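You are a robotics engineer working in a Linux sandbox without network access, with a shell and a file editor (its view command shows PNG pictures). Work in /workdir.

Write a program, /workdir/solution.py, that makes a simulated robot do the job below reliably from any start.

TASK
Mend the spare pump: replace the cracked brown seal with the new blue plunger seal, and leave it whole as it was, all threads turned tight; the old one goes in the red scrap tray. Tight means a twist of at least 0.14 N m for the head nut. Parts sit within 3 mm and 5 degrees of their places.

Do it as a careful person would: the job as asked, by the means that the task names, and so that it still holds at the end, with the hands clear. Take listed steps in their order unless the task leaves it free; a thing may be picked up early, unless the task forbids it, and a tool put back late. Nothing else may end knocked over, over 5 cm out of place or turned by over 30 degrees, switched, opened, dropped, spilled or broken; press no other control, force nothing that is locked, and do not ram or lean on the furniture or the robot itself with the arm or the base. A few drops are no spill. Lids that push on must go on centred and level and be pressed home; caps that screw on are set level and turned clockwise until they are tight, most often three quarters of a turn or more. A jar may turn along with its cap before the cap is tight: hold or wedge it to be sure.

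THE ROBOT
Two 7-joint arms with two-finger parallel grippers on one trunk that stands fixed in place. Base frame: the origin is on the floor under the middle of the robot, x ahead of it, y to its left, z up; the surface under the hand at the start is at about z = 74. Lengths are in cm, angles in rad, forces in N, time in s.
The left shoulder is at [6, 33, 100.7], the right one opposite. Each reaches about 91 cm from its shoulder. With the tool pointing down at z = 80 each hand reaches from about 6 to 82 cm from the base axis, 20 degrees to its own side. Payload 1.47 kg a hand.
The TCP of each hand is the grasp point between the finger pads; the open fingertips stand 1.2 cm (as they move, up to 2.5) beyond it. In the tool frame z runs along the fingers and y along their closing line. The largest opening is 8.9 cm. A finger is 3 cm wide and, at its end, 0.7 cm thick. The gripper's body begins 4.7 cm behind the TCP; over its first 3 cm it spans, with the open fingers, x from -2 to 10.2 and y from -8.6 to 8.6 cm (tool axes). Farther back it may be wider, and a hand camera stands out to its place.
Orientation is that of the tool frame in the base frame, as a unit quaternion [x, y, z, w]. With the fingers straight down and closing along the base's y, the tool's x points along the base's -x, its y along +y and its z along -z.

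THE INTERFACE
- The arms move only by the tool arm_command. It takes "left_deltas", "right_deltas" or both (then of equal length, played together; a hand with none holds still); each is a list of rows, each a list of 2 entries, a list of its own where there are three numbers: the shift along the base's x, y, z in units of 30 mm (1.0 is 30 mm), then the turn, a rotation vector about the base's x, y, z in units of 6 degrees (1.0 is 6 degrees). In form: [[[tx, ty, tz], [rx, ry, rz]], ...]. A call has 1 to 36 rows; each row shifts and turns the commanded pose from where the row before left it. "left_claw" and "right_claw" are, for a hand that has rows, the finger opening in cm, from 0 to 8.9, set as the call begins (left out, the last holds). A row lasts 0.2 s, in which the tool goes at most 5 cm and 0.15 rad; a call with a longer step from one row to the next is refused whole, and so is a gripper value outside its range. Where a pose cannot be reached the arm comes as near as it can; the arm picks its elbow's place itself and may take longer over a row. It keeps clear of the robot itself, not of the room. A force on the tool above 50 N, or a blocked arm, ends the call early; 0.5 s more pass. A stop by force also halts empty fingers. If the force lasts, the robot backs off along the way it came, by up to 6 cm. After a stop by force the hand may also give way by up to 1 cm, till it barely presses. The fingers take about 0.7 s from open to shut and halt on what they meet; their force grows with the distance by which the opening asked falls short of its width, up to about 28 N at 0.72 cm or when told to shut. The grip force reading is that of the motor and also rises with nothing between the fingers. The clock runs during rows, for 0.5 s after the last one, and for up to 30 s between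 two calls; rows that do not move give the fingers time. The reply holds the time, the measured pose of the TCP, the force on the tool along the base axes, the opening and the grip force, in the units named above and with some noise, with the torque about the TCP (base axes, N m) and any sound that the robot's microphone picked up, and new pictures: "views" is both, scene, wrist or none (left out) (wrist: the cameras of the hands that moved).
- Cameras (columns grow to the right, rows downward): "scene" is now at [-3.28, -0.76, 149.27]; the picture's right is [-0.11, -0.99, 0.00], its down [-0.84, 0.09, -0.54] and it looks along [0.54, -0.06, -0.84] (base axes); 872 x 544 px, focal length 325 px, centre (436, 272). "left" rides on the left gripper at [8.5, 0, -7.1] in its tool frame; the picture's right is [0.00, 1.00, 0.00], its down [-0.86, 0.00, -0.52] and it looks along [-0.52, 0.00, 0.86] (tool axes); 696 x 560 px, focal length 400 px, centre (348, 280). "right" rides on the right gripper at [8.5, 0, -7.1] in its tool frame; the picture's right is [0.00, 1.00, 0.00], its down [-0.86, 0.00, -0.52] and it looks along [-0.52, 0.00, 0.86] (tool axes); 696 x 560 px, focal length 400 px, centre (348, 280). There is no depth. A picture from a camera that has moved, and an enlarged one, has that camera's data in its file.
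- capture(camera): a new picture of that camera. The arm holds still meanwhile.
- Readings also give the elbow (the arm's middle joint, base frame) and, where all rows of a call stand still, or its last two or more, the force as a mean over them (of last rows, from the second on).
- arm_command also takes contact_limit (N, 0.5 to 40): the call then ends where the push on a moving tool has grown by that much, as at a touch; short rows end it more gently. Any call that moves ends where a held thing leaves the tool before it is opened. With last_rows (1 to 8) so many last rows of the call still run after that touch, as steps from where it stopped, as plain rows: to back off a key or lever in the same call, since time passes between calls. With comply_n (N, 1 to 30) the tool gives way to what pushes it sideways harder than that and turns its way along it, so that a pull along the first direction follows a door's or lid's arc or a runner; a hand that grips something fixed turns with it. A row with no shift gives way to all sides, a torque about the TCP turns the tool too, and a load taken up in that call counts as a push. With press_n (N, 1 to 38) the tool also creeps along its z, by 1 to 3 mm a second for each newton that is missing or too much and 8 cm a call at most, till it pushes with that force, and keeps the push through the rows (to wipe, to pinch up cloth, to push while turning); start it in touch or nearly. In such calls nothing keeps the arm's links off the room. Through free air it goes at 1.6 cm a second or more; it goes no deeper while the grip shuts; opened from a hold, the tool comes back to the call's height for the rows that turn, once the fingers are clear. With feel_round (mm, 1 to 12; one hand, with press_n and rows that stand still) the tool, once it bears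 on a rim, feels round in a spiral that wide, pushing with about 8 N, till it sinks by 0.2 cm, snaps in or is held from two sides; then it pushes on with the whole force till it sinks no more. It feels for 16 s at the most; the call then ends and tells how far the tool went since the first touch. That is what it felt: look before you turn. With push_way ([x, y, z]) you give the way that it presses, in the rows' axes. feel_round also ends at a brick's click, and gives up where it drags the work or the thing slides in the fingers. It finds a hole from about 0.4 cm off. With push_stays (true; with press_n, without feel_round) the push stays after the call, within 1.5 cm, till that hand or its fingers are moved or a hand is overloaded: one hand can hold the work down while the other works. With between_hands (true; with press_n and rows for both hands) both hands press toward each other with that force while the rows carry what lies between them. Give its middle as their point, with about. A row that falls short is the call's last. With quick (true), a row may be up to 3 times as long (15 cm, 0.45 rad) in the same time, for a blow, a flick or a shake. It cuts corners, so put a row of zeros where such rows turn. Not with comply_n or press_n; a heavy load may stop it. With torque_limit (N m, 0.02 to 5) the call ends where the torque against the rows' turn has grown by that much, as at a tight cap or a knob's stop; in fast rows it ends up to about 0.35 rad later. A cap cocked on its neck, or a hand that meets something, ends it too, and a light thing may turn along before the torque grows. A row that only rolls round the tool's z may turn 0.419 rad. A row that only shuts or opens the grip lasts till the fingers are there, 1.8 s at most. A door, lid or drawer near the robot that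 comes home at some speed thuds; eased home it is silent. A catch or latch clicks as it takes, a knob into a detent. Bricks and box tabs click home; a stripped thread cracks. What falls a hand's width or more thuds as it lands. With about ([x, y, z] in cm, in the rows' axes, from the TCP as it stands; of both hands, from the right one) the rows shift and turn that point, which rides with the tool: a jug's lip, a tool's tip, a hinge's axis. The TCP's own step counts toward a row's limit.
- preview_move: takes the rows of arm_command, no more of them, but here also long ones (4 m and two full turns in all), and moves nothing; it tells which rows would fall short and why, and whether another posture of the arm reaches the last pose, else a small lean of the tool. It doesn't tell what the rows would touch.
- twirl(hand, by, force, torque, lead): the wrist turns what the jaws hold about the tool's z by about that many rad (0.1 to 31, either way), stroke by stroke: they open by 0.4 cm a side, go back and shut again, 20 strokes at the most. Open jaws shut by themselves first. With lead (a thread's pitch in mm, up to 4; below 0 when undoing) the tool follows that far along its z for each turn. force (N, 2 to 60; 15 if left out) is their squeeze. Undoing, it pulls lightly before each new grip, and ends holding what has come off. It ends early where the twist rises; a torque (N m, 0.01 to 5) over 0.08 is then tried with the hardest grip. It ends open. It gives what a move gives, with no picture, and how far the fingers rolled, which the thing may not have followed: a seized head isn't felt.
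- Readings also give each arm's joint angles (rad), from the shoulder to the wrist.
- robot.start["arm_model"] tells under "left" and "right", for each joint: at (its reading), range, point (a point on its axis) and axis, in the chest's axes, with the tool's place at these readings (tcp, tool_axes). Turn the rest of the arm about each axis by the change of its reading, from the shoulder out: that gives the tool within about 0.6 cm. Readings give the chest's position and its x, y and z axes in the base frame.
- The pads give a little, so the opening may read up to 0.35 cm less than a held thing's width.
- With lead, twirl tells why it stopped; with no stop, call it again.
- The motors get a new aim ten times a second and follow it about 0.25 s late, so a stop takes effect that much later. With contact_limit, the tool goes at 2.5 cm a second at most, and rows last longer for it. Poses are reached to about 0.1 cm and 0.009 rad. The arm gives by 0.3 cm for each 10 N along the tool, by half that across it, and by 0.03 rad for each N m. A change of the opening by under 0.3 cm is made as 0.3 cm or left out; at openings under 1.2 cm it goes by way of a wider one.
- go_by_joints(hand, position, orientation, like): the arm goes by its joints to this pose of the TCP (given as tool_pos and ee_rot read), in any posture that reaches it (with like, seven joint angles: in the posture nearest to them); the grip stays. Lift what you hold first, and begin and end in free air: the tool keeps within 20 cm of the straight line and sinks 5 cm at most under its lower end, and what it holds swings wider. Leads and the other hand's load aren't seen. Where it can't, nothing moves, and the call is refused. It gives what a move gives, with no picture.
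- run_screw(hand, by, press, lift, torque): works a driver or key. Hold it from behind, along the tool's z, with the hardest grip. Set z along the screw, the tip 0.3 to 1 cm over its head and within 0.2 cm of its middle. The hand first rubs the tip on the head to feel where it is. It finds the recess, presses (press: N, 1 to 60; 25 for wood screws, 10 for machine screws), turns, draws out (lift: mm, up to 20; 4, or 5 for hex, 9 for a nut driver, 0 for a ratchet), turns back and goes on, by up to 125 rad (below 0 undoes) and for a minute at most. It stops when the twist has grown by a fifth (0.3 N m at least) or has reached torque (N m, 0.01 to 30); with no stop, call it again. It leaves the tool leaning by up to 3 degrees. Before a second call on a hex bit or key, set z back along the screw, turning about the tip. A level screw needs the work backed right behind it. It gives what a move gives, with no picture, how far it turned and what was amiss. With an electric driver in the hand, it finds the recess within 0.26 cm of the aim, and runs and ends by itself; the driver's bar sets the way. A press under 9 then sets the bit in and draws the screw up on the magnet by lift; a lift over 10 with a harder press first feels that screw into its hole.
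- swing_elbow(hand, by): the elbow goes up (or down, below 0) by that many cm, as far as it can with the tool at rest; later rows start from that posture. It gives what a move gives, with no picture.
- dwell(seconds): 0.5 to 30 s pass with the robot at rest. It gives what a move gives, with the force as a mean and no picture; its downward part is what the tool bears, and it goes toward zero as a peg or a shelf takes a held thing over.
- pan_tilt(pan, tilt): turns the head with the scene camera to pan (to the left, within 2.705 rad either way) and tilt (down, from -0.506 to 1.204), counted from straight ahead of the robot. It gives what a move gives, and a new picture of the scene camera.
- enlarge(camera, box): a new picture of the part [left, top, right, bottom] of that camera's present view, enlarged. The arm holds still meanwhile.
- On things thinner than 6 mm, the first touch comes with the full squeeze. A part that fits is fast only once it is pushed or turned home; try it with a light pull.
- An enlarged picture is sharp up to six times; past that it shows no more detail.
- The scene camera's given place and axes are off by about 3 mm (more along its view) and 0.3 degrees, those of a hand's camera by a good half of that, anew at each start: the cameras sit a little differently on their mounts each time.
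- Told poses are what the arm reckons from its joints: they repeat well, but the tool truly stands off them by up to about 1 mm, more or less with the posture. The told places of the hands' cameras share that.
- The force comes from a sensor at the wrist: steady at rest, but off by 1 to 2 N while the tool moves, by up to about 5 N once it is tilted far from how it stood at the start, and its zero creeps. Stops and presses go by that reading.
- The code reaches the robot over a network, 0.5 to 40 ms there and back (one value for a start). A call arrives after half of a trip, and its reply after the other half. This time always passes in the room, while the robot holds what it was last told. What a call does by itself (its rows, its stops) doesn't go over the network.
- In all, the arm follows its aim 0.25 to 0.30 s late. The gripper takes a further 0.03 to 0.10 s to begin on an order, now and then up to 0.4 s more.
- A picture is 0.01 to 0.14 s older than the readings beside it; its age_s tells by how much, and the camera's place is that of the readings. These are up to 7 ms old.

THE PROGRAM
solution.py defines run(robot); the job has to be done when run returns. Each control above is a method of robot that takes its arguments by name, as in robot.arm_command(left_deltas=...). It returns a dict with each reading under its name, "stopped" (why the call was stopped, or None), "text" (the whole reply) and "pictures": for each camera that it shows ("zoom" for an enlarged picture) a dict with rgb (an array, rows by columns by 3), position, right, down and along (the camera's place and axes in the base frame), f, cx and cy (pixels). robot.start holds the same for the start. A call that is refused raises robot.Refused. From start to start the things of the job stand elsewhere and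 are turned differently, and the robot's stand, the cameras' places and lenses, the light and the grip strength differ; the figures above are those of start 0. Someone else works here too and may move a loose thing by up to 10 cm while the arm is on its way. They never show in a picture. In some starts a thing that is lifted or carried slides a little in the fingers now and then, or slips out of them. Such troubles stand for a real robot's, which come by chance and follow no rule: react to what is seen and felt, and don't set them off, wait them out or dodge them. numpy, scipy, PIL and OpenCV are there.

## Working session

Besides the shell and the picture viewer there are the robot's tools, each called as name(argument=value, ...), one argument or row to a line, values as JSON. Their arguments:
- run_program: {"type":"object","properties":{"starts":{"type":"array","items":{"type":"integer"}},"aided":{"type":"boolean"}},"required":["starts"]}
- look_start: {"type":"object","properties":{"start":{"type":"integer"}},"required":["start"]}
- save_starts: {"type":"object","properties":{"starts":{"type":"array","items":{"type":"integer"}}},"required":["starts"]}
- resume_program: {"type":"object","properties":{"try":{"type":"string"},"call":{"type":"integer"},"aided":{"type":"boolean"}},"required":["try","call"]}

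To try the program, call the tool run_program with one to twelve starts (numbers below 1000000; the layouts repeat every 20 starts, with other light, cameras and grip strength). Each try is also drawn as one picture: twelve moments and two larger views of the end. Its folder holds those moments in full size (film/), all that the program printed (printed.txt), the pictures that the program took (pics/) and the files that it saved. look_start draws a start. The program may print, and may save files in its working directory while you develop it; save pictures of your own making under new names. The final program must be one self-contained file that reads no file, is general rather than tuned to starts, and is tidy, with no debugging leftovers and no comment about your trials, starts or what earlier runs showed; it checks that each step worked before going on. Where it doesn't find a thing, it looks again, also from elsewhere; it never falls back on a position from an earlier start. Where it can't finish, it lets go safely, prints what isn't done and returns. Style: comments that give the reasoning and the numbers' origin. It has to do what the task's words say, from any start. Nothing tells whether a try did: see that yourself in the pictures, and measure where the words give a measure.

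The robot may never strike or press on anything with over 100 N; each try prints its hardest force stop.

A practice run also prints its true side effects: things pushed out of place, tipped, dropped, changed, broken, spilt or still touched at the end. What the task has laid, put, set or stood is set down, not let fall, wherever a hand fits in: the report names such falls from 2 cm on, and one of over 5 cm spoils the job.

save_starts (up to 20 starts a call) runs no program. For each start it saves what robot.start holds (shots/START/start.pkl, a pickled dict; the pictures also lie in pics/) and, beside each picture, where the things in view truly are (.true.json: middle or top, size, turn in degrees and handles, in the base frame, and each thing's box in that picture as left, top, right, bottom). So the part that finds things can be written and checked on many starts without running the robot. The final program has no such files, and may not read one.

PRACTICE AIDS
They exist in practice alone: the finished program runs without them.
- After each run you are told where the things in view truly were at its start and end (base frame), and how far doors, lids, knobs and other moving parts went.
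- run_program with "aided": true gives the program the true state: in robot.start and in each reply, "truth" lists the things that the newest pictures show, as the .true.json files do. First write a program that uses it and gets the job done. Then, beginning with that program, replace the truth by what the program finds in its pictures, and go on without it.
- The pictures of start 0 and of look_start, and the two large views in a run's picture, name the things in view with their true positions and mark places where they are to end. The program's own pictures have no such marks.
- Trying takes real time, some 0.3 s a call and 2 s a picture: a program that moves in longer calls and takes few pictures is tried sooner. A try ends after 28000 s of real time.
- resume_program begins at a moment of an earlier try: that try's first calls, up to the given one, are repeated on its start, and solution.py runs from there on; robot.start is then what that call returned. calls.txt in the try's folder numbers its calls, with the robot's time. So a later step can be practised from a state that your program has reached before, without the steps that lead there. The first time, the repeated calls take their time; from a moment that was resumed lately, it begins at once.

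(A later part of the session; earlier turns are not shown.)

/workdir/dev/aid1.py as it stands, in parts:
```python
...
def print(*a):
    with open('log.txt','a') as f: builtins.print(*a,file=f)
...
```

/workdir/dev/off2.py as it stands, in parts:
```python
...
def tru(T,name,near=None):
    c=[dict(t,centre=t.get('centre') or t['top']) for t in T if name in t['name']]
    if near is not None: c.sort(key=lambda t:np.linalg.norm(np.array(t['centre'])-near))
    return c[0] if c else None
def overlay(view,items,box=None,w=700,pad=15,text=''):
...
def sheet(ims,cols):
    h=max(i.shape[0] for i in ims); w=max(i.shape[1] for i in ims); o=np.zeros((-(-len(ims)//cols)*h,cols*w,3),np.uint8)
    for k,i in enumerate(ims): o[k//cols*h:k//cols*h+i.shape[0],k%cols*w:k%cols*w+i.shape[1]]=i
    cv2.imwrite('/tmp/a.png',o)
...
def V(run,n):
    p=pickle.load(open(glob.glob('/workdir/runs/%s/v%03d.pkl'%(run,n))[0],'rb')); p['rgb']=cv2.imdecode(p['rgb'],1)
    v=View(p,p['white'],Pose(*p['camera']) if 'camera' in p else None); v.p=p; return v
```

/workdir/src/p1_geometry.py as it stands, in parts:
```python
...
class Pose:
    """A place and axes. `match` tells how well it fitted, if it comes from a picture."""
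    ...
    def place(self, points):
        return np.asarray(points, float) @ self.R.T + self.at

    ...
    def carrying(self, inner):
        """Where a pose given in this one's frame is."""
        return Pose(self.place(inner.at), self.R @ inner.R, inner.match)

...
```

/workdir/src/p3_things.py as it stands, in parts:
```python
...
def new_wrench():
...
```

```bash
cd /workdir; cat src/p3_things.py; cat dev/wrap.py dev/off2.py dev/wd.sh dev/drop.py dev/ed.py dev/mk.sh dev/sh.sh
```

```text
# -------------------------------------------------------------------------------- the things
# Sizes were measured in the hand cameras' pictures. Each model has its origin in the middle of
# its foot and its length along x.

PLATE = 0.8          # top of the pump's base plate
DECK = 7.8           # top of the crankcase over the table; seals and seal case stand on it
PLUNGERS = (-2.1, 2.1)
PLUNGER_TOP = 1.9    # over the deck, as are the next two
HEAD_TOP = 5.2
STUD_TOP = 6.5
STUDS = (-5.6, 5.6)
THREAD = 0.75        # a nut rises this far from its seat before it is free
PITCH = 1.25         # mm
HANDLE = 9.43        # middle of the wrench's handle over the mouth of its socket
STAND_FLOOR, STAND_TOP = 0.35, 2.75
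TRAY_FLOOR = 0.4


def is_blue(r, g, b):
    return (b > 0.43) & (r < 0.27)


def is_red(r, g, b):
    return (r > 0.5) & (g < 0.25)


def is_brown(r, g, b):
    return (r > 0.41) & (g > 0.25) & (b < 0.29)


def is_brass(r, g, b):
    return (b < 0.24) & (g > 0.34)


def is_steel(r, g, b):
    return np.maximum(abs(r - 1 / 3), abs(b - 1 / 3)) < 0.06


# A way to take a thing: a point of it, its width there, the hand's yaw and lean, how far off the
# pads' middle (toward the camera) the point comes, and how unwelcome that way is.
Grip = collections.namedtuple('Grip', 'point width yaw lean edge cost', defaults=(0, 0, 0))


def with_makeshifts(grips):
    """Add leaning and off-centre grips, which reach a part that has fallen next to a wall."""
    return grips + [grip._replace(lean=lean, edge=edge, cost=grip.cost + 1.5 + abs(lean) / 50 + abs(edge) / 2)
                    for grip in grips for lean in (0, 8, -8, 16, -16, 25, -25) for edge in (0, 0.7, -0.7, 1.2, -1.2)]


class Thing:
    """Something on the bench, and where it was last seen.

    `size` is its length, width and height, `period` the turn after which it looks the same (0 if
    round). `skin` are points on it that have its `colour`. `columns` are the blocks that a hand
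    has to keep off: x, y, length, width and top. On its `shelves` (heights) a fallen part can lie.
    """

    def __init__(self, name, shape, size, period, colour=None, skin=None, columns=None, shelves=()):
        self.name, self.shape, self.size, self.period = name, shape, np.array(size), period
        self.colour, self.skin, self.shelves = colour, skin, shelves
        self.squeeze, self.held_shape = 0.0, shape  # the opening to ask for to hold it, and its shape then
        self.give = 0.45  # how much under its width the opening may then read
        self.columns = columns or [(0, 0, *size)]
        self.small = max(size) < 3
        self.centre = UP * size[2] / 2
        self.corners = np.concatenate([part.corners for part in shape])
        self.pose, self.lost = None, True  # while it is lost, its pose is a guess

    @property
    def middle(self):
        return self.pose.place(self.centre)

    @property
    def lying(self):
        return self.pose.tilt > 45

    def fallen_attitudes(self):
        return []

    def postures(self, foot):
        """The ways it can rest with its skin over a point. The steps move its ends by a few pixels."""
        attitudes = [turn(yaw) for yaw in np.arange(0, self.period or 1, min(15, 60 / self.size[0]))]
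        if self.pose:  # at the start all things stand upright
            attitudes += self.fallen_attitudes()
        return [Pose(foot - np.append((R @ self.skin.mean(0))[:2], (self.corners @ R[2]).min()), R) for R in attitudes]

    def grips(self):
        """Across its width; high enough to keep the fingertips 7 mm off what it stands on."""
        return [Grip(self.pose.place(UP * 1.45), self.size[1], self.pose.yaw + about) for about in (0, 180)]

    def would_stand(self, pose):
        """Whether it ends upright if it is let go in that attitude."""
        return pose.R[2, 2] > math.cos(math.radians(4))

    def has_colour(self, view, pose):
        if self.colour is None:
            return True
        skin = pose.place(self.skin)
        rgb = sample(view.smooth, view.project(skin[view.shows(skin)]))
        return len(rgb) > 0 and np.mean(self.colour(*view.shares(rgb))) > 0.5

    def doubt(self, view, pose):
        """What speaks against a fit, apart from its edges and colour; on the scale of its `match`."""
        return 0.0


class Ring(Thing):
    """A nut or a seal: small, and alike at both ends."""

    def fallen_attitudes(self):
        return [turn(yaw, 90) for yaw in range(0, 180, 15)]

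    def grips(self):
        middle, (_, width, height) = self.middle, self.size
        if self.lying:
            # Best across its axis, by the corner of the fingers that is lowest when it is stood up.
            axis = heading(self.pose.R[:, 2])
            return with_makeshifts([Grip(middle, width, axis + about, edge=-0.7) for about in (0, 180)]
                                   + [Grip(middle, height, axis + about, cost=1.5) for about in (90, 270)])
        # The jaws turn a nut that they meet a little off its flats.
        turns = [(about, abs(wrap(about - 30, self.period or 15))) for about in range(0, 360, 15)]
        return with_makeshifts([Grip(middle, width, self.pose.yaw + about, cost=off / 10) for about, off in turns if off < 20])

    def would_stand(self, pose):
        return pose.tilt < 30


class Nut(Ring):
    def doubt(self, view, pose):
        """Many a grey corner has a nut's outline; but it doesn't stand alone, and has no dark bore."""
        doubt = clutter(view, view.outline(self.shape, pose)[1], pose.place(self.centre), 1.5)
        sight = pose.local(view.camera.at) - self.centre
        if abs(sight[2]) > 0.35 * norm(sight):
            end = self.size[2] * (sight[2] > 0)
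            bore, face = (sample(view.smooth, view.project(pose.place(ring(r, end)))).mean() for r in (0.2, 0.56))
            doubt += 0.5 * (bore > 0.8 * face)
        return doubt


class Wrench(Thing):
    def fallen_attitudes(self):
        """Flat on the table, or with one end up on a rim."""
        return [turn(yaw, 0, 90 + slope) for slope in (0, -15, 15) for yaw in range(0, 360, 6)]

    def grips(self):
        """Of the fallen wrench. The first one lets the hand stand it up; the others just get it out."""
        place, shaft = self.pose.place, heading(-self.pose.R[:, 2])
        grips = [Grip(place(UP * 6), 1.0, shaft, lean=25, edge=0.7)]
        for about in (0, 180):
            grips += [Grip(place(UP * z), width, shaft + about, cost=2) for z, width in ((5.3, 1.0), (1.1, 2.14))]
            grips += [Grip(place([x, 0, HANDLE]), 1.75, self.pose.yaw + about, cost=3) for x in (-2.8, 2.8)]
        return with_makeshifts(grips)


def new_nut():
    shape = [prism(ring(0.758, 0, sides=6), 0, 1.6, [ring(0.42, 0)])]
    return Nut('a head nut', shape, (1.31, 1.31, 1.6), 60, is_steel, ring(0.5, 1.2))


def seal_shape(stretch=(1, 1, 1)):
    return [Solid(ring(1.08, 0) * stretch, ring(1.08, 1.08) * stretch, rims=[ring(0.64, z) * stretch for z in (0, 1.08)])]


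def new_seal(name, colour):
    seal = Ring(name, seal_shape(), (2.15, 2.15, 1.1), 0, colour, ring(0.85, 0.9))
    seal.give = 1.2  # the full grip squashes it flat
    return seal


def new_stack():
    """The seal case with the brass head on it; the valves between them stay in when both are lifted."""
    shape = [prism(oblong(13.56, 4.24, 0.37, 0), 0, 3.2),
             prism(oblong(13.24, 3.19, 0.3, 0), 3.2, HEAD_TOP, [ring(0.49, 0, (x, 0)) for x in STUDS])]
    shape += [Solid(ring(1.015, HEAD_TOP, (x, 0), 6), ring(1.015, HEAD_TOP + 0.43, (x, 0), 6)) for x in PLUNGERS]
    return Thing('the head with the seal case', shape, (13.6, 4.2, HEAD_TOP), 180, is_brass,
                 oblong(9, 2, 0.9, HEAD_TOP), [(0, 0, 13.6, 4.2, HEAD_TOP), (0, 0, 6.2, 2, HEAD_TOP + 0.5)], [HEAD_TOP])


def new_pump(stack):
    """Base plate, crankcase and motor, as first seen: with the stack on it."""
    motor = Solid(*[ring(4.43, x, (0, 5.43))[:, [2, 0, 1]] for x in (11, 23.6)])
    shape = [prism(oblong(33.5, 12.3, 0.1, 0, (7.75, 0)), 0, 0.65), prism(oblong(15.2, 7.7, 0.8, 0), 0.65, DECK), motor]
    shape += [Solid(part.corners + UP * DECK) for part in stack.shape[:2]]
    columns = [(7.75, 0, 33.5, 12.3, PLATE), (0, 0, 15.2, 8, DECK), (15.7, 0, 16, 8.9, 10)]
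    columns += [(x, 0, 0.8, 0.8, DECK + STUD_TOP) for x in STUDS]
    columns += [(x, 0, 2.2, 2.2, DECK + PLUNGER_TOP) for x in PLUNGERS]
    return Thing('the pump', shape, (15, 12, 13), 360, is_brass, stack.skin + UP * DECK, columns, [PLATE, DECK])


def new_tray():
    rim = oblong(12, 10, 0.78, 2.45)
    shape = [Solid(oblong(12, 10, 0.78, 0), rim, rims=[rim])]
    walls = [(x, 0, 0.5, 10, 2.6) for x in (-5.75, 5.75)] + [(0, y, 12, 0.5, 2.6) for y in (-4.75, 4.75)]
    return Thing('the red scrap tray', shape, (12, 10, 2.6), 180, is_red, oblong(10, 8, 3, 1.5),
                 [(0, 0, 12, 10, TRAY_FLOOR)] + walls, [TRAY_FLOOR])


def new_wrench():
    rounding = [(0.52 * (1 - math.cos(a)), 0.52 * (1 - math.sin(a))) for a in np.radians([0, 22, 45, 68, 90])]
    handle = [oblong(7.98 - 2 * inward, 1.6 - 2 * inward, 0.521 - inward, HANDLE + side * (0.875 - lower))
              for side in (1, -1) for inward, lower in rounding]
    collar = Solid(ring(0.55, 7.35), ring(0.75, 8), ring(0.78, 8.7))
    neck = ring(0.49, 3.05)
    shape = [Solid(*handle), collar, Solid(neck, ring(0.49, 7.4)), Solid(ring(1.07, 0), ring(1.07, 2.2), neck, rims=[neck])]
    return Wrench('the tee wrench', shape, (8, 2.2, 10.3), 180, is_blue, oblong(6, 0.4, 0.1, HANDLE))


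def new_stand():
    return Thing('the wrench stand', [prism(oblong(6, 6, 0.2, 0), 0, STAND_TOP, [ring(1.18, 0)])], (6, 6, STAND_TOP), 90)


def new_leaflet():
    """An A3 board that leans back by 30 degrees on a prop; the origin is under its lower edge."""
    board = [np.array([[x, back + 15 * rise, 26.5 * rise] for x in (-21, 21) for rise in (0, 1)]) for back in (0, 0.3)]
    steps = [(0, (20 + y) / 2, 42, 20 - y, min(26.5, 1.8 * (y + 1))) for y in range(15)]
    return Thing('the leaflet', [Solid(*board)], (42, 20, 26.5), 360, columns=steps)


PLUNGER_SHAPE = [Solid(ring(0.6, 0), ring(0.6, PLUNGER_TOP - 0.25), ring(0.45, PLUNGER_TOP))]

# The rubber pad and the steel tip of each wide-open finger, in the tool's frame.
FINGER_SHAPE = [Solid(*[oblong(length, width, corner, side * y, (tip - length / 2, 0.05))[:, [1, 2, 0]] for y in faces])
                for side in (1, -1)
                for length, width, corner, tip, faces in ((4.0, 2.935, 0.29, 1.095, (4.452, 4.567)),
                                                          (1.8, 3.416, 0.37, 1.071, (4.567, 5.048)))]


def box_points(low, high, spacing=1.0):
    """A grid of points over the faces of a box."""
    lines = [np.linspace(a, b, math.ceil(abs(b - a) / spacing) + 1) for a, b in zip(low, high)]
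    grid = np.stack(np.meshgrid(*lines), -1).reshape(-1, 3)
    return grid[((grid == low) | (grid == high)).any(1)]


class Room:
    """The bench as upright blocks: what a hand has to keep off, and what a part can lie on."""

    def __init__(self, things):
        rows = []
        for thing in things:
            if thing.pose is not None and thing.small:
                rows.append([*thing.middle[:2], 0, *[max(thing.size) / 2] * 2, thing.middle[2] + max(thing.size) / 2])
            elif thing.pose is not None:
                for x, y, length, width, top in thing.columns:
                    at = thing.pose.place([x, y, top])
                    rows.append([*at[:2], math.radians(thing.pose.yaw), length / 2, width / 2, at[2]])
        self.levels = [TABLE] + [thing.pose.at[2] + z for thing in things if thing.pose for z in thing.shelves]
        self.x, self.y, self.yaw, self.half_length, self.half_width, self.top = np.reshape(rows, (-1, 6)).T

    def _beside(self, points):
        """The level distance from each point to each block."""
        dx, dy = points[:, :1] - self.x, points[:, 1:2] - self.y
        c, s = np.cos(self.yaw), np.sin(self.yaw)
        return np.hypot((abs(c * dx + s * dy) - self.half_length).clip(0), (abs(c * dy - s * dx) - self.half_width).clip(0))

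    def floor(self, points, margin=0.0):
        """The height of what is under each point, or within `margin` of being so."""
        return np.where(self._beside(np.atleast_2d(points)) <= margin, self.top, TABLE).max(1, initial=TABLE)

    def gap(self, points, level):
        """How near the points come to any block that stands out over a level."""
        gaps = np.hypot(self._beside(points), (points[:, 2:] - self.top).clip(0))
        return gaps[:, self.top > level + 0.1].min(initial=99)

    def hides(self, point, eye):
        sight = point + np.linspace(0, 1, 200)[:, None] * (eye - point)
        return (self.floor(sight) > sight[:, 2] + 0.5).any()


LEVEL_PLAY = (0.3, 0.3, 0.005, 0.01, 0.01, 8)  # of a thing that rests on something level
LOOSE_PLAY = (0.3, 0.3, 0.2, 3, 3, 8)          # of a long one that has fallen, perhaps across something


def settle(view, thing, poses, radius):
    """Fit a resting thing near one of the poses; None if it isn't there."""
    found = []
    for _, group in itertools.groupby(poses, lambda pose: round(pose.R[2, 2], 1)):
        rough = scan(view, thing.shape, list(group), radius)
        if rough.match < 0.2:
            continue
        middle = rough.place(thing.centre)
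        if not thing.small:  # from close by, a degree moves its ends by several pixels
            turned = [Pose(middle, turn(step) @ rough.R).carrying(Pose(-thing.centre)) for step in np.arange(-3, 3.1, 0.5)]
            rough = scan(view, thing.shape, turned, 0.35)
        pose = fit(view, thing.shape, rough, LOOSE_PLAY if rough.tilt > 45 and not thing.small else LEVEL_PLAY, pivot=middle)
        if pose.match > 0.45 and thing.has_colour(view, pose):
            pose.match -= thing.doubt(view, pose)
            found.append(pose)
    return max((pose for pose in found if pose.match > 0.45), key=lambda pose: pose.match, default=None)


def search(view, thing, room, near, within):
    """Look for a thing all over a picture, no farther than `within` from the point `near`."""
    if thing.colour is not is_steel:
        marks = patches(view, thing.colour)
    else:  # without a colour to go by, it takes some ten pixels to tell it
        size = max(thing.size) / view.pixel_size(near)
        marks = specks(view, min(size, 40)) if size > 10 else []
    skin, seeds = thing.skin.mean(0), []
    for (pixel, extent), level in itertools.product(marks, room.levels if thing.small else [TABLE]):
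        spot = view.on_level(pixel, level + skin[2])
        sight = view.camera.at - spot
        if norm((spot - near)[:2]) < within and 0.4 < extent * view.pixel_size(spot) / max(thing.size) < 2.5:
            visible = sight[2] > 0.4 * norm(sight) and not room.hides(spot, view.camera.at)
            if not thing.small or (visible and abs(room.floor(spot)[0] - level) < 0.1):
                seeds.append((norm((spot - near)[:2]), pixel, level))
    found = []
    for _, pixel, level in sorted(seeds, key=lambda seed: seed[0])[:30]:
        poses = thing.postures(UP * level)
        for pose in poses:
            pose.at += view.on_level(pixel, pose.place(skin)[2]) - pose.place(skin)
        found.append(settle(view, thing, poses, max(1.3, thing.size[0] / 5)))
    return max(filter(None, found), key=lambda pose: pose.match, default=None)




# ======================= DEV WRAPPER (not in the final program)
import builtins, pickle, traceback, functools, time as _time
np.set_printoptions(precision=2, suppress=True, linewidth=200)
_D = dict(depth=0, n=0, t=0, truth=None, job=None, view=None)
def log(*a):
    with open('log.txt', 'a') as f: builtins.print('%5.0f' % _D['t'], ' ' * _D['depth'], *a, file=f)
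def _fmt(x):
    if isinstance(x, Pose): return 'P%s y%.1f t%.1f m%.2f' % (x.at, x.yaw, x.tilt, x.match)
    if isinstance(x, Thing): return x.name.split()[-2 if 'seal' in x.name[-5:] else -1]
    if isinstance(x, Hand): return x.side[0].upper()
    if isinstance(x, View): return 'v%d' % getattr(x, 'n', -1)
    if isinstance(x, np.ndarray): return str(x)
    if isinstance(x, (tuple, list)): return '(' + ' '.join(map(_fmt, x)) + ')'
    if isinstance(x, float): return '%.2f' % x
    return str(x)
def _trace(cls, names, enter=False):
    for name in names.split():
        def mk(f, name=name):
            @functools.wraps(f)
            def g(self, *a, **k):
                if enter: log('>', name, *map(_fmt, a))
                _D['depth'] += enter
                try: r = f(self, *a, **k)
                except Exception as e:
                    _D['depth'] -= enter
                    if not getattr(e, 'told', 0): log('!!', name, repr(e)); e.told = 1
                    raise
                _D['depth'] -= enter
                if not enter:
                    x = ''
                    if name == 'see': x = _fmt(a[1].pose) + _err(a[1])
                    if name in ('check_hold', 'shut_on', 'measure_wrench'): x = 'hold ' + _fmt(a[0].hold) + ' open %.2f' % a[0].opening + _err(a[0].load, a[0].tool.carrying(a[0].hold))
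                    if name == 'find_wrench': x = _fmt(self.stand.pose) + ' ' + _fmt(self.wrench.pose)
                    log(name, *map(_fmt, a), '->', _fmt(r), x)
                return r
            return g
        if hasattr(cls, name): setattr(cls, name, mk(getattr(cls, name)))
def _err(thing, pose=None):
    pose = pose or thing.pose
    if not _D['truth'] or pose is None: return ''
    key = {'nut': 'nut', 'case': 'seal case'}.get(_fmt(thing), _fmt(thing)); m = pose.place(thing.centre)
    c = [t for t in _D['truth'] if key in t['name'] and 'centre' in t]
    if not c: return ' (no truth)'
    t = min(c, key=lambda t: norm(t['centre'] - m))
    return ' ERR %s yaw %.0f tilt %s' % (m - t['centre'] - [0, 0, key == 'seal case'], wrap(pose.yaw - t['yaw'], thing.period or 1e-9), t['tilt'])
_trace(Bench, 'survey hunt confirm pick take park set_down', True)
_trace(Bench, 'see shut_on best_grip')
_trace(Job, 'recover_wrench measure_pump remove_nut remove_stack find_old_seal scrap_old_seal fit_new_seal replace_stack replace_nut take_wrench tighten return_wrench regroup ease_down dock slip_over_plunger', True)
_trace(Job, 'stack_on_pump nut_on seal_on check_hold find_wrench measure_wrench')
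_trace(Hand, 'twirl calibrate raise_elbow unwind')
_follow = Hand.follow
def _f(self, points, angles, **k):
    try: r = _follow(self, points, angles, **k)
    finally:
        if k.get('touch') or VERBOSE or k.get('tip') is not None:
            tip = k.get('tip', ORIGIN)
            log('.', _fmt(self), 'to', np.array(points[-1]), 'is', self.tool.place(tip), self.angles.round(1), 'F', self.force, 'tw %.2f' % self.twist_about(tip), 'TOUCH' if locals().get('r') else '')
    return r
Hand.follow = _f
_vinit = View.__init__
def _v(self, picture, white=1.0, camera=None):
    _vinit(self, picture, white, camera); self.n = _D['n']; _D['n'] += 1
    h = _D['job'] and [(x.side, x.tool.at, x.tool.R, x.opening, x.hold and (x.hold.at, x.hold.R)) for x in _D['job'].hands]
    p = dict(picture, rgb=cv2.imencode('.png', np.asarray(picture['rgb']))[1], camera=(self.camera.at, self.camera.R), white=white, truth=_D['truth'], hands=h)
    pickle.dump(p, open('v%03d.pkl' % self.n, 'wb'))
View.__init__ = _v
class _Robot:
    def __init__(s, r): s.r = r; s.start = r.start; s.Refused = r.Refused
    def __getattr__(s, name):
        def f(**k):
            _D['calls'] = _D.get('calls', 0) + 1; r = getattr(s.r, name)(**k); _D['t'] = r.get('time_s', _D['t']); _D['truth'] = r.get('truth')
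            if r.get('stopped') and 'as much as was asked' not in r['stopped'] and name != 'twirl': log('STOP', name, r['stopped'][:200])
            if name == 'preview_move' and 'fall short' in r['text']: log('PREVIEW', r['text'][:200])
            if 'sound' in r.get('text', '').lower() or 'heard' in r.get('text', '').lower(): log('SOUND', [l for l in r['text'].split('\n') if 'sound' in l.lower() or 'heard' in l.lower()])
            return r
        return f
_jinit = Job.__init__
def _j(self, robot):
    _jinit(self, robot); _D['job'] = self
    if RESUME:
        S = pickle.load(open('/workdir/runs/%s/ck%02d.pkl' % RESUME[:2], 'rb')); _D['calls'] = S['calls']
        P = lambda x: x and Pose(*x)
        for t, p in zip(self.things, S['poses']): t.pose = P(p); t.lost = p is None
        self.__dict__.update(S['misc']); self.studs = [Pose(*p) for p in S['studs']]
        for h, (aim, ang, load, hold, cam, white, n) in zip(self.hands, S['hands']):
            h.aim, h.angles, h.load, h.hold = aim, ang, load is not None and self.things[load] or None, P(hold)
            h.sight = View(dict(rgb=np.zeros((560, 696, 3), np.uint8), right=[1, 0, 0], down=[0, 1, 0], along=[0, 0, 1], position=[0, 0, 0], f=n[0], cx=n[1][0] + .5, cy=n[1][1] + .5), white=white); h.sight.camera = P(cam)
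RESUME = None
_steps, _insist = Job.steps, Job.insist
Job.steps = lambda self: _steps(self)[RESUME[1] if RESUME else 0:RESUME[2] if RESUME and len(RESUME) > 2 else None]
def _i(self, step, *a):
    k = [s[1:] for s in _steps(self)].index((step, *a)); P = lambda p: p and (p.at, p.R)
    if k:
        pickle.dump(dict(calls=_D['calls'], poses=[P(t.pose) for t in self.things], misc={k: v for k, v in self.__dict__.items() if k in ('white', 'plunger')}, studs=[P(p) for p in self.studs or []],
            hands=[(h.aim, h.angles, self.things.index(h.load) if h.load else None, P(h.hold), P(h.sight.camera), h.sight.white, (h.sight.f, h.sight.centre)) for h in self.hands]), open('ck%02d.pkl' % k, 'wb'))
        log('== step', k, 'call', _D['calls'])
    return _insist(self, step, *a)
Job.insist = _i
Job.__init__ = _j
_run = run
VERBOSE = 0
def run(robot):
    try: _run(_Robot(robot))
    except Exception: log(traceback.format_exc()); print('CRASH', traceback.format_exc()[-300:])
    log('END cpu %.0f' % _time.process_time())
import sys,pickle,glob,os,time,json
for _f in sorted(glob.glob('/workdir/src/p*.py')): exec(compile(open(_f).read(),_f,'exec'))
np.set_printoptions(precision=2,suppress=True,linewidth=170)
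def load(run,tag):
    f=sorted(glob.glob('/workdir/runs/%s/shot_*[0-9]_%s.pkl'%(run,tag))); return pickle.load(open(f[0],'rb')) if f else None
def tru(T,name,near=None):
    c=[dict(t,centre=t.get('centre') or t['top']) for t in T if name in t['name']]
    if near is not None: c.sort(key=lambda t:np.linalg.norm(np.array(t['centre'])-near))
    return c[0] if c else None
def overlay(view,items,box=None,w=700,pad=15,text=''):
    px=[view.outline(s,p)[1] for s,p in items if p is not None]
    if box is None and sum(map(len,px)):
        a=np.concatenate(px); c=(a.min(0)+a.max(0))/2; h=(a.max(0)-a.min(0)).max()/2+pad; box=[c[0]-h,c[1]-h,c[0]+h,c[1]+h]
    if box is None or box==0: box=[0,0,view.rgb.shape[1],view.rgb.shape[0]]
    k=w/(box[2]-box[0]); M=np.array([[k,0,-k*box[0]],[0,k,-k*box[1]]])
    im=cv2.warpAffine(view.rgb.astype(np.uint8)[:,:,::-1],M,(w,int(k*(box[3]-box[1])+.5)),flags=cv2.INTER_CUBIC)
    for a in px:
        for q in a: cv2.circle(im,tuple(((q-box[:2])*k*8).round().astype(int).tolist()),6,(255,0,255),-1,cv2.LINE_AA,3)
    cv2.putText(im,text,(3,14),0,0.45,(0,255,255),1)
    return im
def sheet(ims,cols):
    h=max(i.shape[0] for i in ims); w=max(i.shape[1] for i in ims); o=np.zeros((-(-len(ims)//cols)*h,cols*w,3),np.uint8)
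    for k,i in enumerate(ims): o[k//cols*h:k//cols*h+i.shape[0],k%cols*w:k%cols*w+i.shape[1]]=i
    cv2.imwrite('/tmp/a.png',o)
def start(s):
    st=pickle.load(open(f'/workdir/shots/{s}/start.pkl','rb')); T=[]
    for f in sorted(glob.glob(f'/workdir/shots/{s}/pics/*.true.json')):
        j=json.load(open(f)); T+=j if isinstance(j,list) else j['things']
    return st,T
def V(run,n):
    p=pickle.load(open(glob.glob('/workdir/runs/%s/v%03d.pkl'%(run,n))[0],'rb')); p['rgb']=cv2.imdecode(p['rgb'],1)
    v=View(p,p['white'],Pose(*p['camera']) if 'camera' in p else None); v.p=p; return v
#!/bin/bash
# wd.sh run step key distance [end]: practice drop of one thing after that many cm
cd /workdir; cat dev/drop.py > /tmp/x2.py
cat >> /tmp/x2.py <<EOT
DROP.update(nut=0, brown=0, blue=0, wrench=0, case=0); DROP['$3']=1; MAXD['$3']=1
random.Random.uniform=lambda s,a,b: $4
RESUME=('$1',$2${5:+,$5})
EOT
dev/mk.sh /tmp/x2.py

# practice drops: open the fingers somewhere along a carry
import random
DROP = dict(nut=0.6, brown=0.7, blue=0.7, wrench=0.0, case=0.0); MAXD = dict(nut=3, brown=1, blue=1, wrench=1, case=1); SPAN = dict(nut=30, brown=40, blue=40, wrench=90, case=30)
_S = dict(load=None, left=None, rng=None, n={})
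_f1 = Hand.follow
def _fd(self, points, angles, **k):
    if _S['rng'] is None: _S['rng'] = random.Random(float(np.asarray(self.robot.start['pictures'].get('scene', {'position': [0]})['position']).sum()) + globals().get('SEED', 0))
    if self.load is None:
        if _S['load'] and _S['load'][0] is self: _S['load'] = None
        return _f1(self, points, angles, **k)
    key = _fmt(self.load)
    if _S['load'] != (self, self.load):
        _S['load'] = (self, self.load)
        _S['left'] = _S['rng'].uniform(3, SPAN[key]) if _S['rng'].random() < DROP[key] and _S['n'].get(key, 0) < MAXD[key] else None
    if _S['left'] is not None and 'tip' not in k:
        P, A = np.vstack([self.aim, points]), np.vstack([self.angles, angles])
        d = np.cumsum([0, *norm(np.diff(P, axis=0), axis=1) + 1e-6])
        if d[-1] > _S['left'] and not (k.get('touch') and P[-1, 2] < P[0, 2]):
            n = np.searchsorted(d, _S['left']); cut = lambda X: np.vstack([X[1:n], [np.interp(_S['left'], d, c) for c in X.T]])
            _f1(self, cut(P), cut(A), **k)
            _S['left'] = None; _S['n'][key] = _S['n'].get(key, 0) + 1
            log('@@ DROP', key, 'pump-local', _D['job'].pump.pose.local(self.held.at))
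            self.claw(self.opening + 1.0); self.rest(); self.claw(self.load.squeeze)
            raise Dropped(f'{self.load.name} was let go')
        _S['left'] = max(_S['left'] - d[-1], 0.5)
    return _f1(self, points, angles, **k)
Hand.follow = _fd

F={k:'/workdir/src/'+v for k,v in dict(g='p1_geometry.py',v='p2_vision.py',t='p3_things.py',h='p4_hand.py',b='p5_bench.py',j='p6_job.py').items()}; F['w']='/workdir/dev/wrap.py'
def sub(f,a,b):
    f=F[f]; s=open(f).read(); assert s.count(a)>=1,(f,a); open(f,'w').write(s.replace(a,b))
def between(f,a,b,new):
    f=F[f]; s=open(f).read(); i=s.index(a); j=s.index(b,i+1) if b else len(s); open(f,'w').write(s[:i]+new+s[j:])
#!/bin/bash
# mk.sh [final|extra.py]
cd /workdir; cat src/p*.py > solution.py
if [ "$1" != final ]; then cat dev/wrap.py >> solution.py; [ -n "$1" ] && cat "$1" >> solution.py; fi
python3 -m py_compile solution.py && (python3 -m pyflakes solution.py 2>/dev/null; wc -l solution.py)
#!/bin/bash
# sh.sh run from to [width] [drop pattern]
awk -v a=$2 -v b=$3 '$1>=a && $1<=b || /Error|File/' /workdir/runs/$1/log.txt | grep -vE "raise_elbow|twirl|> park|> take |> pick|${5:-XXX}" | sed 's/  */ /g; s/-> None//' | cut -c1-${4:-170}
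```

```bash
cd /workdir; dev/sh.sh 036_start11 0 1120 200 | tail -75; ls runs/036_start11 | head -20; ls runs/036_start11/v*.pkl | wc -l
```

```text
 0 == step 11 call 261
 0 > tighten 1
 0 > take_wrench R
 957 find_wrench R -> True P[ 47.11 -28.03 74. ] y90.0 t0.0 m0.91 P[ 47.11 -28.03 74.35] y90.0 t0.2 m0.00
 967 . R to [ 47.11 -28.67 84.55] is [ 47.16 -28.67 84.65] [90.1 40. 0. ] F [-0.6 -0.1 -0.2] tw -0.07 
 968 shut_on R wrench [ 47.09 -28.03 83.78] 1.60  hold P[ 6.15 -0. 8.26] y-180.0 t40.2 m0.00 open 1.60 ERR [ 0.05 -0.03 -0.1 ] yaw 0 tilt 1
 970 . R to [ 47.12 -28.67 88.31] is [ 47.11 -28.65 88.34] [90.1 40.1 0. ] F [-1. 0. -1.2] tw -0.10 
 970 > dock R nut 18.40 60 0 1.60
 973 @@ DROP wrench pump-local [ 20.38 -12.96 4.28]
 976 !! dock Dropped('the tee wrench was let go')
 976 > regroup the tee wrench was let go
 976 > tighten 1
 976 > take_wrench R
 982 find_wrench R -> False P[ 47.1 -28. 74. ] y90.0 t0.0 m0.95 P[ 33.54 -15.43 74. ] y83.7 t0.0 m0.00
 982 > recover_wrench R
 982 > hunt wrench
 987 see v4 wrench 60 -> True P[ 33.66 -14.94 74. ] y84.9 t0.0 m0.74 ERR [0.06 0.06 0.05] yaw -0 tilt 0
 1000 . R to [ 33.61 -15.58 84.19] is [ 33.66 -15.64 84.22] [84.9 40.1 0. ] F [-1.3 0.3 0.2] tw -0.11 
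 1001 shut_on R wrench [ 33.66 -14.94 83.43] 1.60  hold P[ 6.06 -0. 8.26] y-180.0 t40.1 m0.74 open 1.60 ERR [ 0.12 0.05 -0.05] yaw 0 tilt 1
 1003 . R to [ 33.62 -15.59 87.95] is [ 33.63 -15.65 88.05] [84.9 40.1 0. ] F [-0.9 0.1 -1. ] tw -0.10 
 1003 > dock R nut 18.40 60 0 1.60
 1007 measure_wrench R v5  hold P[6.12 0.05 8.27] y-179.6 t40.4 m0.68 open 1.60 ERR [ 0.03 0.06 -0. ] yaw 0 tilt 0
 1009 > ease_down R P[46.51 -0.67 86.99] y76.5 t0.0 m0.00 1.60 0.05
 1010 . R to [46.37 -1.35 99.66] is [46.39 -1.32 99.67] [76.9 40.4 -0.2] F [-1. 0.3 -0.9] tw -0.11 
 1016 . R to [46.37 -1.35 96.98] is [46.39 -1.32 97.21] [76.9 40.5 -0.1] F [-0.8 -0.1 0.2] tw -0.07 TOUCH
 1018 . R to [46.5 -0.64 87.15] is [46.52 -0.6 87.13] [72.9 40.5 -0.2] F [-0.8 2.3 -0.2] tw 0.02 
 1019 . R to [46.51 -0.64 87.14] is [46.52 -0.6 87.1 ] [68.9 40.5 -0.2] F [ 0.3 2.7 -0.8] tw 0.20 
 1020 . R to [46.51 -0.63 87.14] is [46.51 -0.6 87.1 ] [65. 40.5 -0.2] F [-0.1 2.6 0.5] tw 0.24 
 1021 . R to [46.51 -0.63 87.13] is [46.51 -0.6 87.12] [61.1 40.5 -0.2] F [ 0.6 2.8 -0.4] tw 0.34 
 1022 . R to [46.51 -0.62 87.13] is [46.48 -0.61 87.14] [65.1 40.5 -0.2] F [-1. 1.2 -1.3] tw -0.07 
 1024 . R to [ 46.23 -1.28 100.69] is [ 46.26 -1.28 100.66] [65.1 40.5 -0.2] F [-1. -0.2 -0.9] tw -0.08 
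 1024 == step 12 call 319
 1024 > tighten 0
 1024 > dock R nut 17.25 60 0 1.60
 1027 measure_wrench R v6  hold P[6.15 0.03 8.26] y-179.7 t40.6 m0.68 open 1.60 ERR [ 0.04 -0.05 -0.03] yaw -0 tilt 1
 1030 > ease_down R P[46.52 10.58 86.95] y78.1 t0.0 m0.00 1.60 0.05
 1031 . R to [46.39 9.89 99.62] is [46.42 9.89 99.57] [78.3 40.5 -0.1] F [-1.1 -0.2 -0.6] tw -0.09 
 1036 . R to [46.4 9.89 96.98] is [46.38 9.95 97.24] [78.3 40.5 -0.1] F [-0.5 0.4 0.1] tw -0.06 TOUCH
 1038 . R to [46.52 10.58 87.13] is [46.5 10.56 87.06] [74.3 40.5 -0.1] F [-0.9 0.2 -1.1] tw -0.11 
 1039 . R to [46.51 10.57 87.12] is [46.51 10.57 87.13] [70.4 40.5 -0.1] F [0.3 0.9 0.1] tw 0.18 
 1040 . R to [46.51 10.57 87.12] is [46.51 10.57 87.13] [66.5 40.4 -0.1] F [ 0.3 2.3 -0.9] tw 0.19 
 1042 . R to [46.51 10.57 87.13] is [46.52 10.6 87.14] [62.5 40.4 -0.2] F [ 1.1 3. -0.4] tw 0.27 
 1043 . R to [46.51 10.58 87.13] is [46.54 10.56 87.1 ] [66.5 40.5 -0.2] F [-1.1 -0.2 -1.2] tw -0.09 
 1045 . R to [ 46.25 9.94 100.7 ] is [ 46.2 9.93 100.66] [66.4 40.5 -0.2] F [-0.7 -0.1 -1. ] tw -0.06 
 1045 == step 13 call 337
 1045 > return_wrench
 1045 > dock R stand 90.04 180 0.35 2.40
 1052 measure_wrench R v7  hold P[6.09 0.03 8.34] y-179.8 t40.0 m0.69 open 1.60 ERR [ 0.04 -0.03 -0.08] yaw 0 tilt 1
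 1054 > ease_down R P[ 47.03 -28.11 74.34] y90.0 t0.0 m0.00 2.40 0.05
 1055 . R to [ 47.04 -28.8 87.85] is [ 47.06 -28.78 87.83] [90.2 40. -0.1] F [-0.5 0.2 0.3] tw -0.08 
 1057 . R to [ 47.05 -28.8 84.41] is [ 47.05 -28.79 87.82] [90.3 40.1 -0.2] F [-0.5 0.1 0.7] tw -0.03 TOUCH
 1062 . R to [ 47.02 -28.78 84.41] is [ 47.05 -28.79 87.81] [90.3 40. -0.2] F [-0.7 -0.4 0.1] tw -0.04 TOUCH
 1066 . R to [ 47.05 -28.83 84.47] is [ 47.09 -28.82 87.83] [90.2 40. -0. ] F [-0.8 0.3 0.2] tw -0.06 TOUCH
 1070 . R to [ 47.08 -28.76 84.43] is [ 47.08 -28.81 87.82] [90.2 39.9 -0. ] F [-0.8 -0.3 0. ] tw -0.06 TOUCH
 1074 . R to [ 46.98 -28.81 84.39] is [ 47.02 -28.8 87.81] [90.2 39.9 -0.1] F [-0.3 0. 0.2] tw -0.06 TOUCH
 1079 . R to [ 47.1 -28.83 84.43] is [ 47.07 -28.88 87.82] [90.1 40. -0. ] F [-1.3 0. -0.6] tw -0.05 TOUCH
 1083 . R to [ 47.02 -28.73 84.43] is [ 47.05 -28.8 87.85] [90.2 40. -0. ] F [-0.4 -0.8 -1. ] tw -0.05 TOUCH
 1087 . R to [ 47.01 -28.87 84.44] is [ 47.01 -28.86 87.81] [90.1 40. -0. ] F [-0.8 0.3 0.2] tw -0.09 TOUCH
 1092 . R to [ 47.13 -28.77 84.39] is [ 47.08 -28.79 87.81] [90.3 40. -0.1] F [-1.5 -0.9 -0.1] tw -0.03 TOUCH
 1096 . R to [ 46.95 -28.76 84.42] is [ 47.03 -28.77 87.83] [90.2 39.9 -0.1] F [ 0. -0.4 -0.4] tw -0.09 TOUCH
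 1100 . R to [ 47.09 -28.89 84.33] is [ 47.05 -28.91 87.8 ] [90.1 40. -0.1] F [-1. -0.3 0.2] tw -0.03 TOUCH
 1105 . R to [ 47.08 -28.69 84.39] is [ 47.06 -28.76 87.88] [90.1 39.9 -0.1] F [-1. -0.9 -0.5] tw -0.02 TOUCH
 1109 . R to [ 46.94 -28.85 84.41] is [ 47. -28.86 87.82] [90.2 40.1 -0.2] F [-0.7 0.1 0.3] tw -0.07 TOUCH
 1113 . R to [ 47.16 -28.82 84.44] is [ 47.13 -28.86 87.84] [90.2 40. 0. ] F [-1.3 -0.3 0.4] tw -0.03 TOUCH
 1117 . R to [ 46.98 -28.7 84.41] is [ 47.03 -28.74 87.88] [90.3 40. -0.1] F [ 0. -0.9 -0.4] tw -0.07 TOUCH
calls.txt
ck11.pkl
ck12.pkl
ck13.pkl
film
film.png
log.txt
pics
printed.txt
solution.py
v000.pkl
v001.pkl
v002.pkl
v003.pkl
v004.pkl
v005.pkl
v006.pkl
v007.pkl
v008.pkl
v009.pkl
34
```

```bash
cd /workdir; cat > /tmp/t.py <<'E'
exec(open('/workdir/dev/off2.py').read())
ims=[]
W=new_wrench()
for n in (7,8,20):
    v=V('036_start11',n); s,at,R,op,hold=v.p['hands'][1]
    held=Pose(at,R).carrying(Pose(*hold))
    t=tru(v.p['truth'],'wrench'); print(n,at,held.place(W.centre),t and (t['centre'],t['yaw'],t['tilt']))
    ims.append(overlay(v,[(W.shape,held)],box=0,w=600,text=str(n)))
sheet(ims,3)
E
python3 /tmp/t.py
```

```text
7 [ 44.64 -30.17  88.97] [ 44.64 -29.47  83.85] ([44.6, -29.4, 83.9], -90.0, 1)
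8 [ 44.6  -30.17  89.12] [ 44.59 -29.44  83.97] ([45.8, -27.9, 81.6], -93.0, 14)
20 [ 44.57 -30.22  89.05] [ 44.56 -29.53  83.89] ([45.7, -27.9, 81.2], -104.0, 16)
```

View /tmp/a.png

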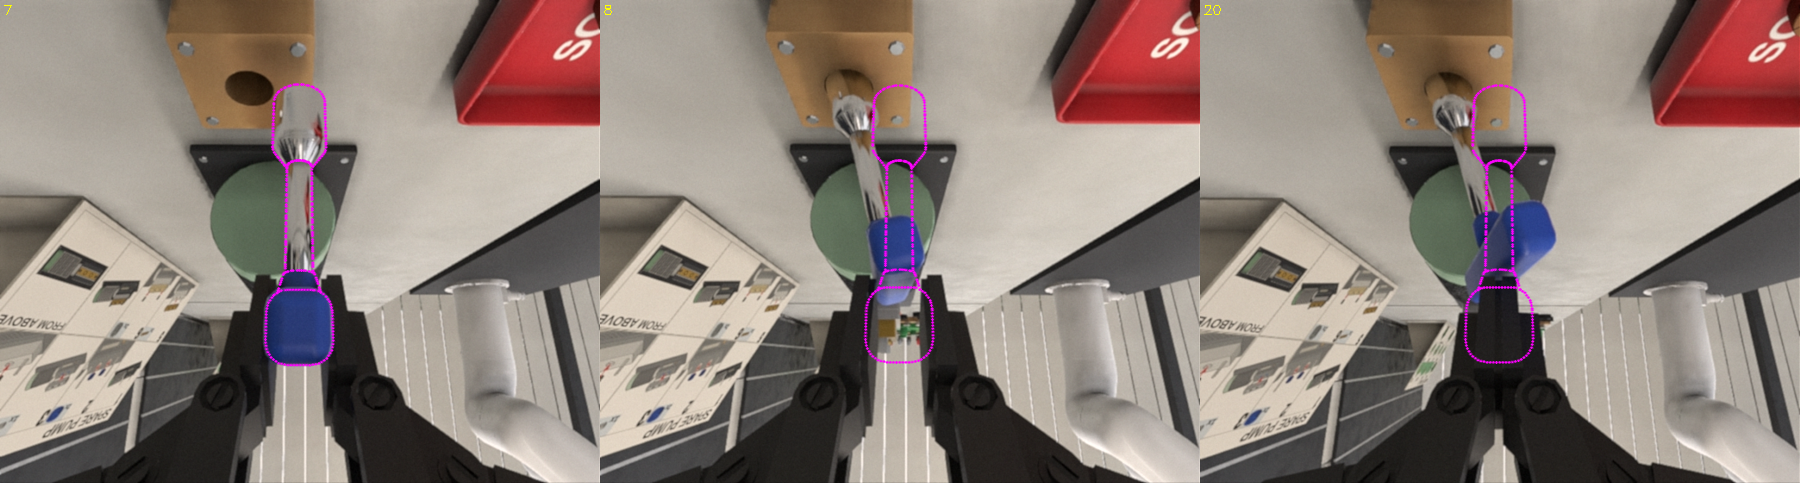

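```bash
cd /workdir; dev/sh.sh 036_start11 1117 1313 200 | awk '{print $1,$6,$7,$11,$12,$13,$(NF-5),$(NF-4),$(NF-3)}' | paste - - | cut -c1-170; grep -n "" runs/036_start11/calls.txt | sed -n '338,352p' | cut -c1-200
```

```text
1117 46.98 -28.7 47.03 -28.74 87.88] 0. -0.9 -0.4]	1122 47.02 -28.92 47. -28.97 87.71] [-0.9 0.1 -1.3]
1126 47.15 -28.71 47.13 -28.76 87.91] [-1. -0.2 -0.3]	1130 46.91 -28.8 [ 46.96 -28.87 0. -0.3 0.6]
1135 47.14 -28.9 47.09 -28.96 87.73] [-1.4 -0.4 -0.7]	1139 47.04 -28.66 47.08 -28.69 87.91] [-0.9 -1.1 -0.6]
1143 46.95 -28.91 46.99 -28.88 87.86] [-1.1 0.8 0.2]	1147 47.19 -28.78 [ 47.21 -28.82 [-1.2 -0.1 -0.4]
1152 46.92 -28.71 46.94 -28.77 87.91] [-0.2 -0.5 -1.9]	1156 47.07 -28.96 47.06 -28.91 87.82] -0.2 -1. ]
1160 47.13 -28.66 47.11 -28.7 87.98] [-0.8 -0.4 -0.2]	1165 46.89 -28.85 46.96 -28.89 87.87] [-0.2 0.1 -0.4]
1169 47.2 -28.87 47.21 -28.85 87.88] [-0.6 -0.1 -0.7]	1173 46.97 -28.64 47.03 -28.7 87.93] [-0.6 -1. -0.2]
1178 46.98 -28.97 46.96 -29. 87.71] [-0.4 -0.7 -1.2]	1182 47.2 -28.71 47.16 -28.75 87.94] [-2.1 -0.8 -0.7]
1186 46.87 -28.75 46.9 -28.77 87.94] 0.6 -0.4 -1.3]	1190 47.13 -28.95 47.11 -28.95 87.79] [-1. -0.4 -0.8]
1194 47.08 -28.61 [ 47.06 -28.62 [-0.7 -0.4 -0.1]	1199 46.88 -28.92 46.91 -28.95 87.77] [-0.2 -0.5 -1.4]
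1204 47.24 -28.82 47.22 -28.87 87.92] [-1.4 -0.3 -2.1]	1208 46.92 -28.66 46.97 -28.69 88.04] 0.3 -0.3 -0.5]
1212 47.05 -29.01 47.07 -29.01 87.77] [-0.9 -0.4 -0.4]	1216 47.18 -28.65 47.16 -28.66 88.03] [-1.4 -0.7 -1.5]
1221 46.84 -28.82 46.9 -28.82 87.95] [-0.3 -0.6 -0.7]	1225 47.2 -28.93 47.16 -28.98 87.81] [-1.1 0. -0.5]
1229 47.01 -28.58 47.02 -28.65 88.07] [-0.5 -0.6 -0.5]	1234 46.92 -28.98 46.94 -29.04 87.77] [-0.8 -0.3 -0.4]
1238 47.25 -28.74 47.24 -28.77 88.12] [-0.9 0.2 -0.8]	1243 46.85 -28.69 [ 46.93 -28.74 0. -0.2 -0.2]
1248 47.11 -29.02 47.09 -29.07 87.74] [-0.5 -0.6 -1.4]	1252 47.13 -28.58 47.11 -28.63 88.16] [-0.8 -0.3 -0.3]
1256 46.83 -28.89 [ 46.88 -28.9 0.1 -0.2 -0.1]	1260 47.27 -28.87 47.22 -28.93 88.08] [-1.3 -0.6 -0.4]
1264 46.93 -28.59 46.99 -28.63 88.19] 0.6 -0.4 -0.5]	1269 46.98 -29.04 46.97 -29.08 87.79] [-0.1 -1.2 -1.7]
1273 47.24 -28.66 47.23 -28.7 88.23] [-1.4 -0.5 -0.3]	1278 46.8 -28.77 46.83 -28.85 88.13] 1.2 -0.3 -1.3]
1282 47.2 -28.99 47.19 -29.01 87.93] [-0.4 -0.7 -1.2]	1286 47.06 -28.54 47.09 -28.56 88.31] [-0.6 -0.5 -0.2]
1291 46.87 -28.98 46.92 -28.99 87.97] [-0.5 -0.5 -0.5]	1295 47.3 -28.78 47.25 -28.78 88.27] [-0.6 -0.1 -1.2]
1299 46.85 -28.64 46.86 -28.66 88.37] 0.4 -0.3 -0.6]	1304 47.07 -29.05 47.06 -29.13 87.84] [-0.6 -0.6 -1.9]
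1308 47.2 -28.59 47.21 -28.6 88.36] [-0.6 -0.7 -1.2]	1312 46.79 -28.86 46.82 -28.88 88.22] 0.7 -0.5 -3.9]
338:338 1044.9 s preview_move
339:339 1050.7 s arm_command
340:340 1051.7 s dwell
341:341 1051.7 s capture
342:342 1052.8 s preview_move
343:343 1054.0 s arm_command
344:344 1054.9 s arm_command
345:345 1055.9 s dwell
346:346 1056.0 s preview_move
347:347 1057.2 s arm_command
348:348 1058.5 s arm_command
349:349 1059.7 s arm_command
350:350 1059.7 s preview_move
351:351 1061.5 s arm_command
352:352 1062.9 s arm_command
```

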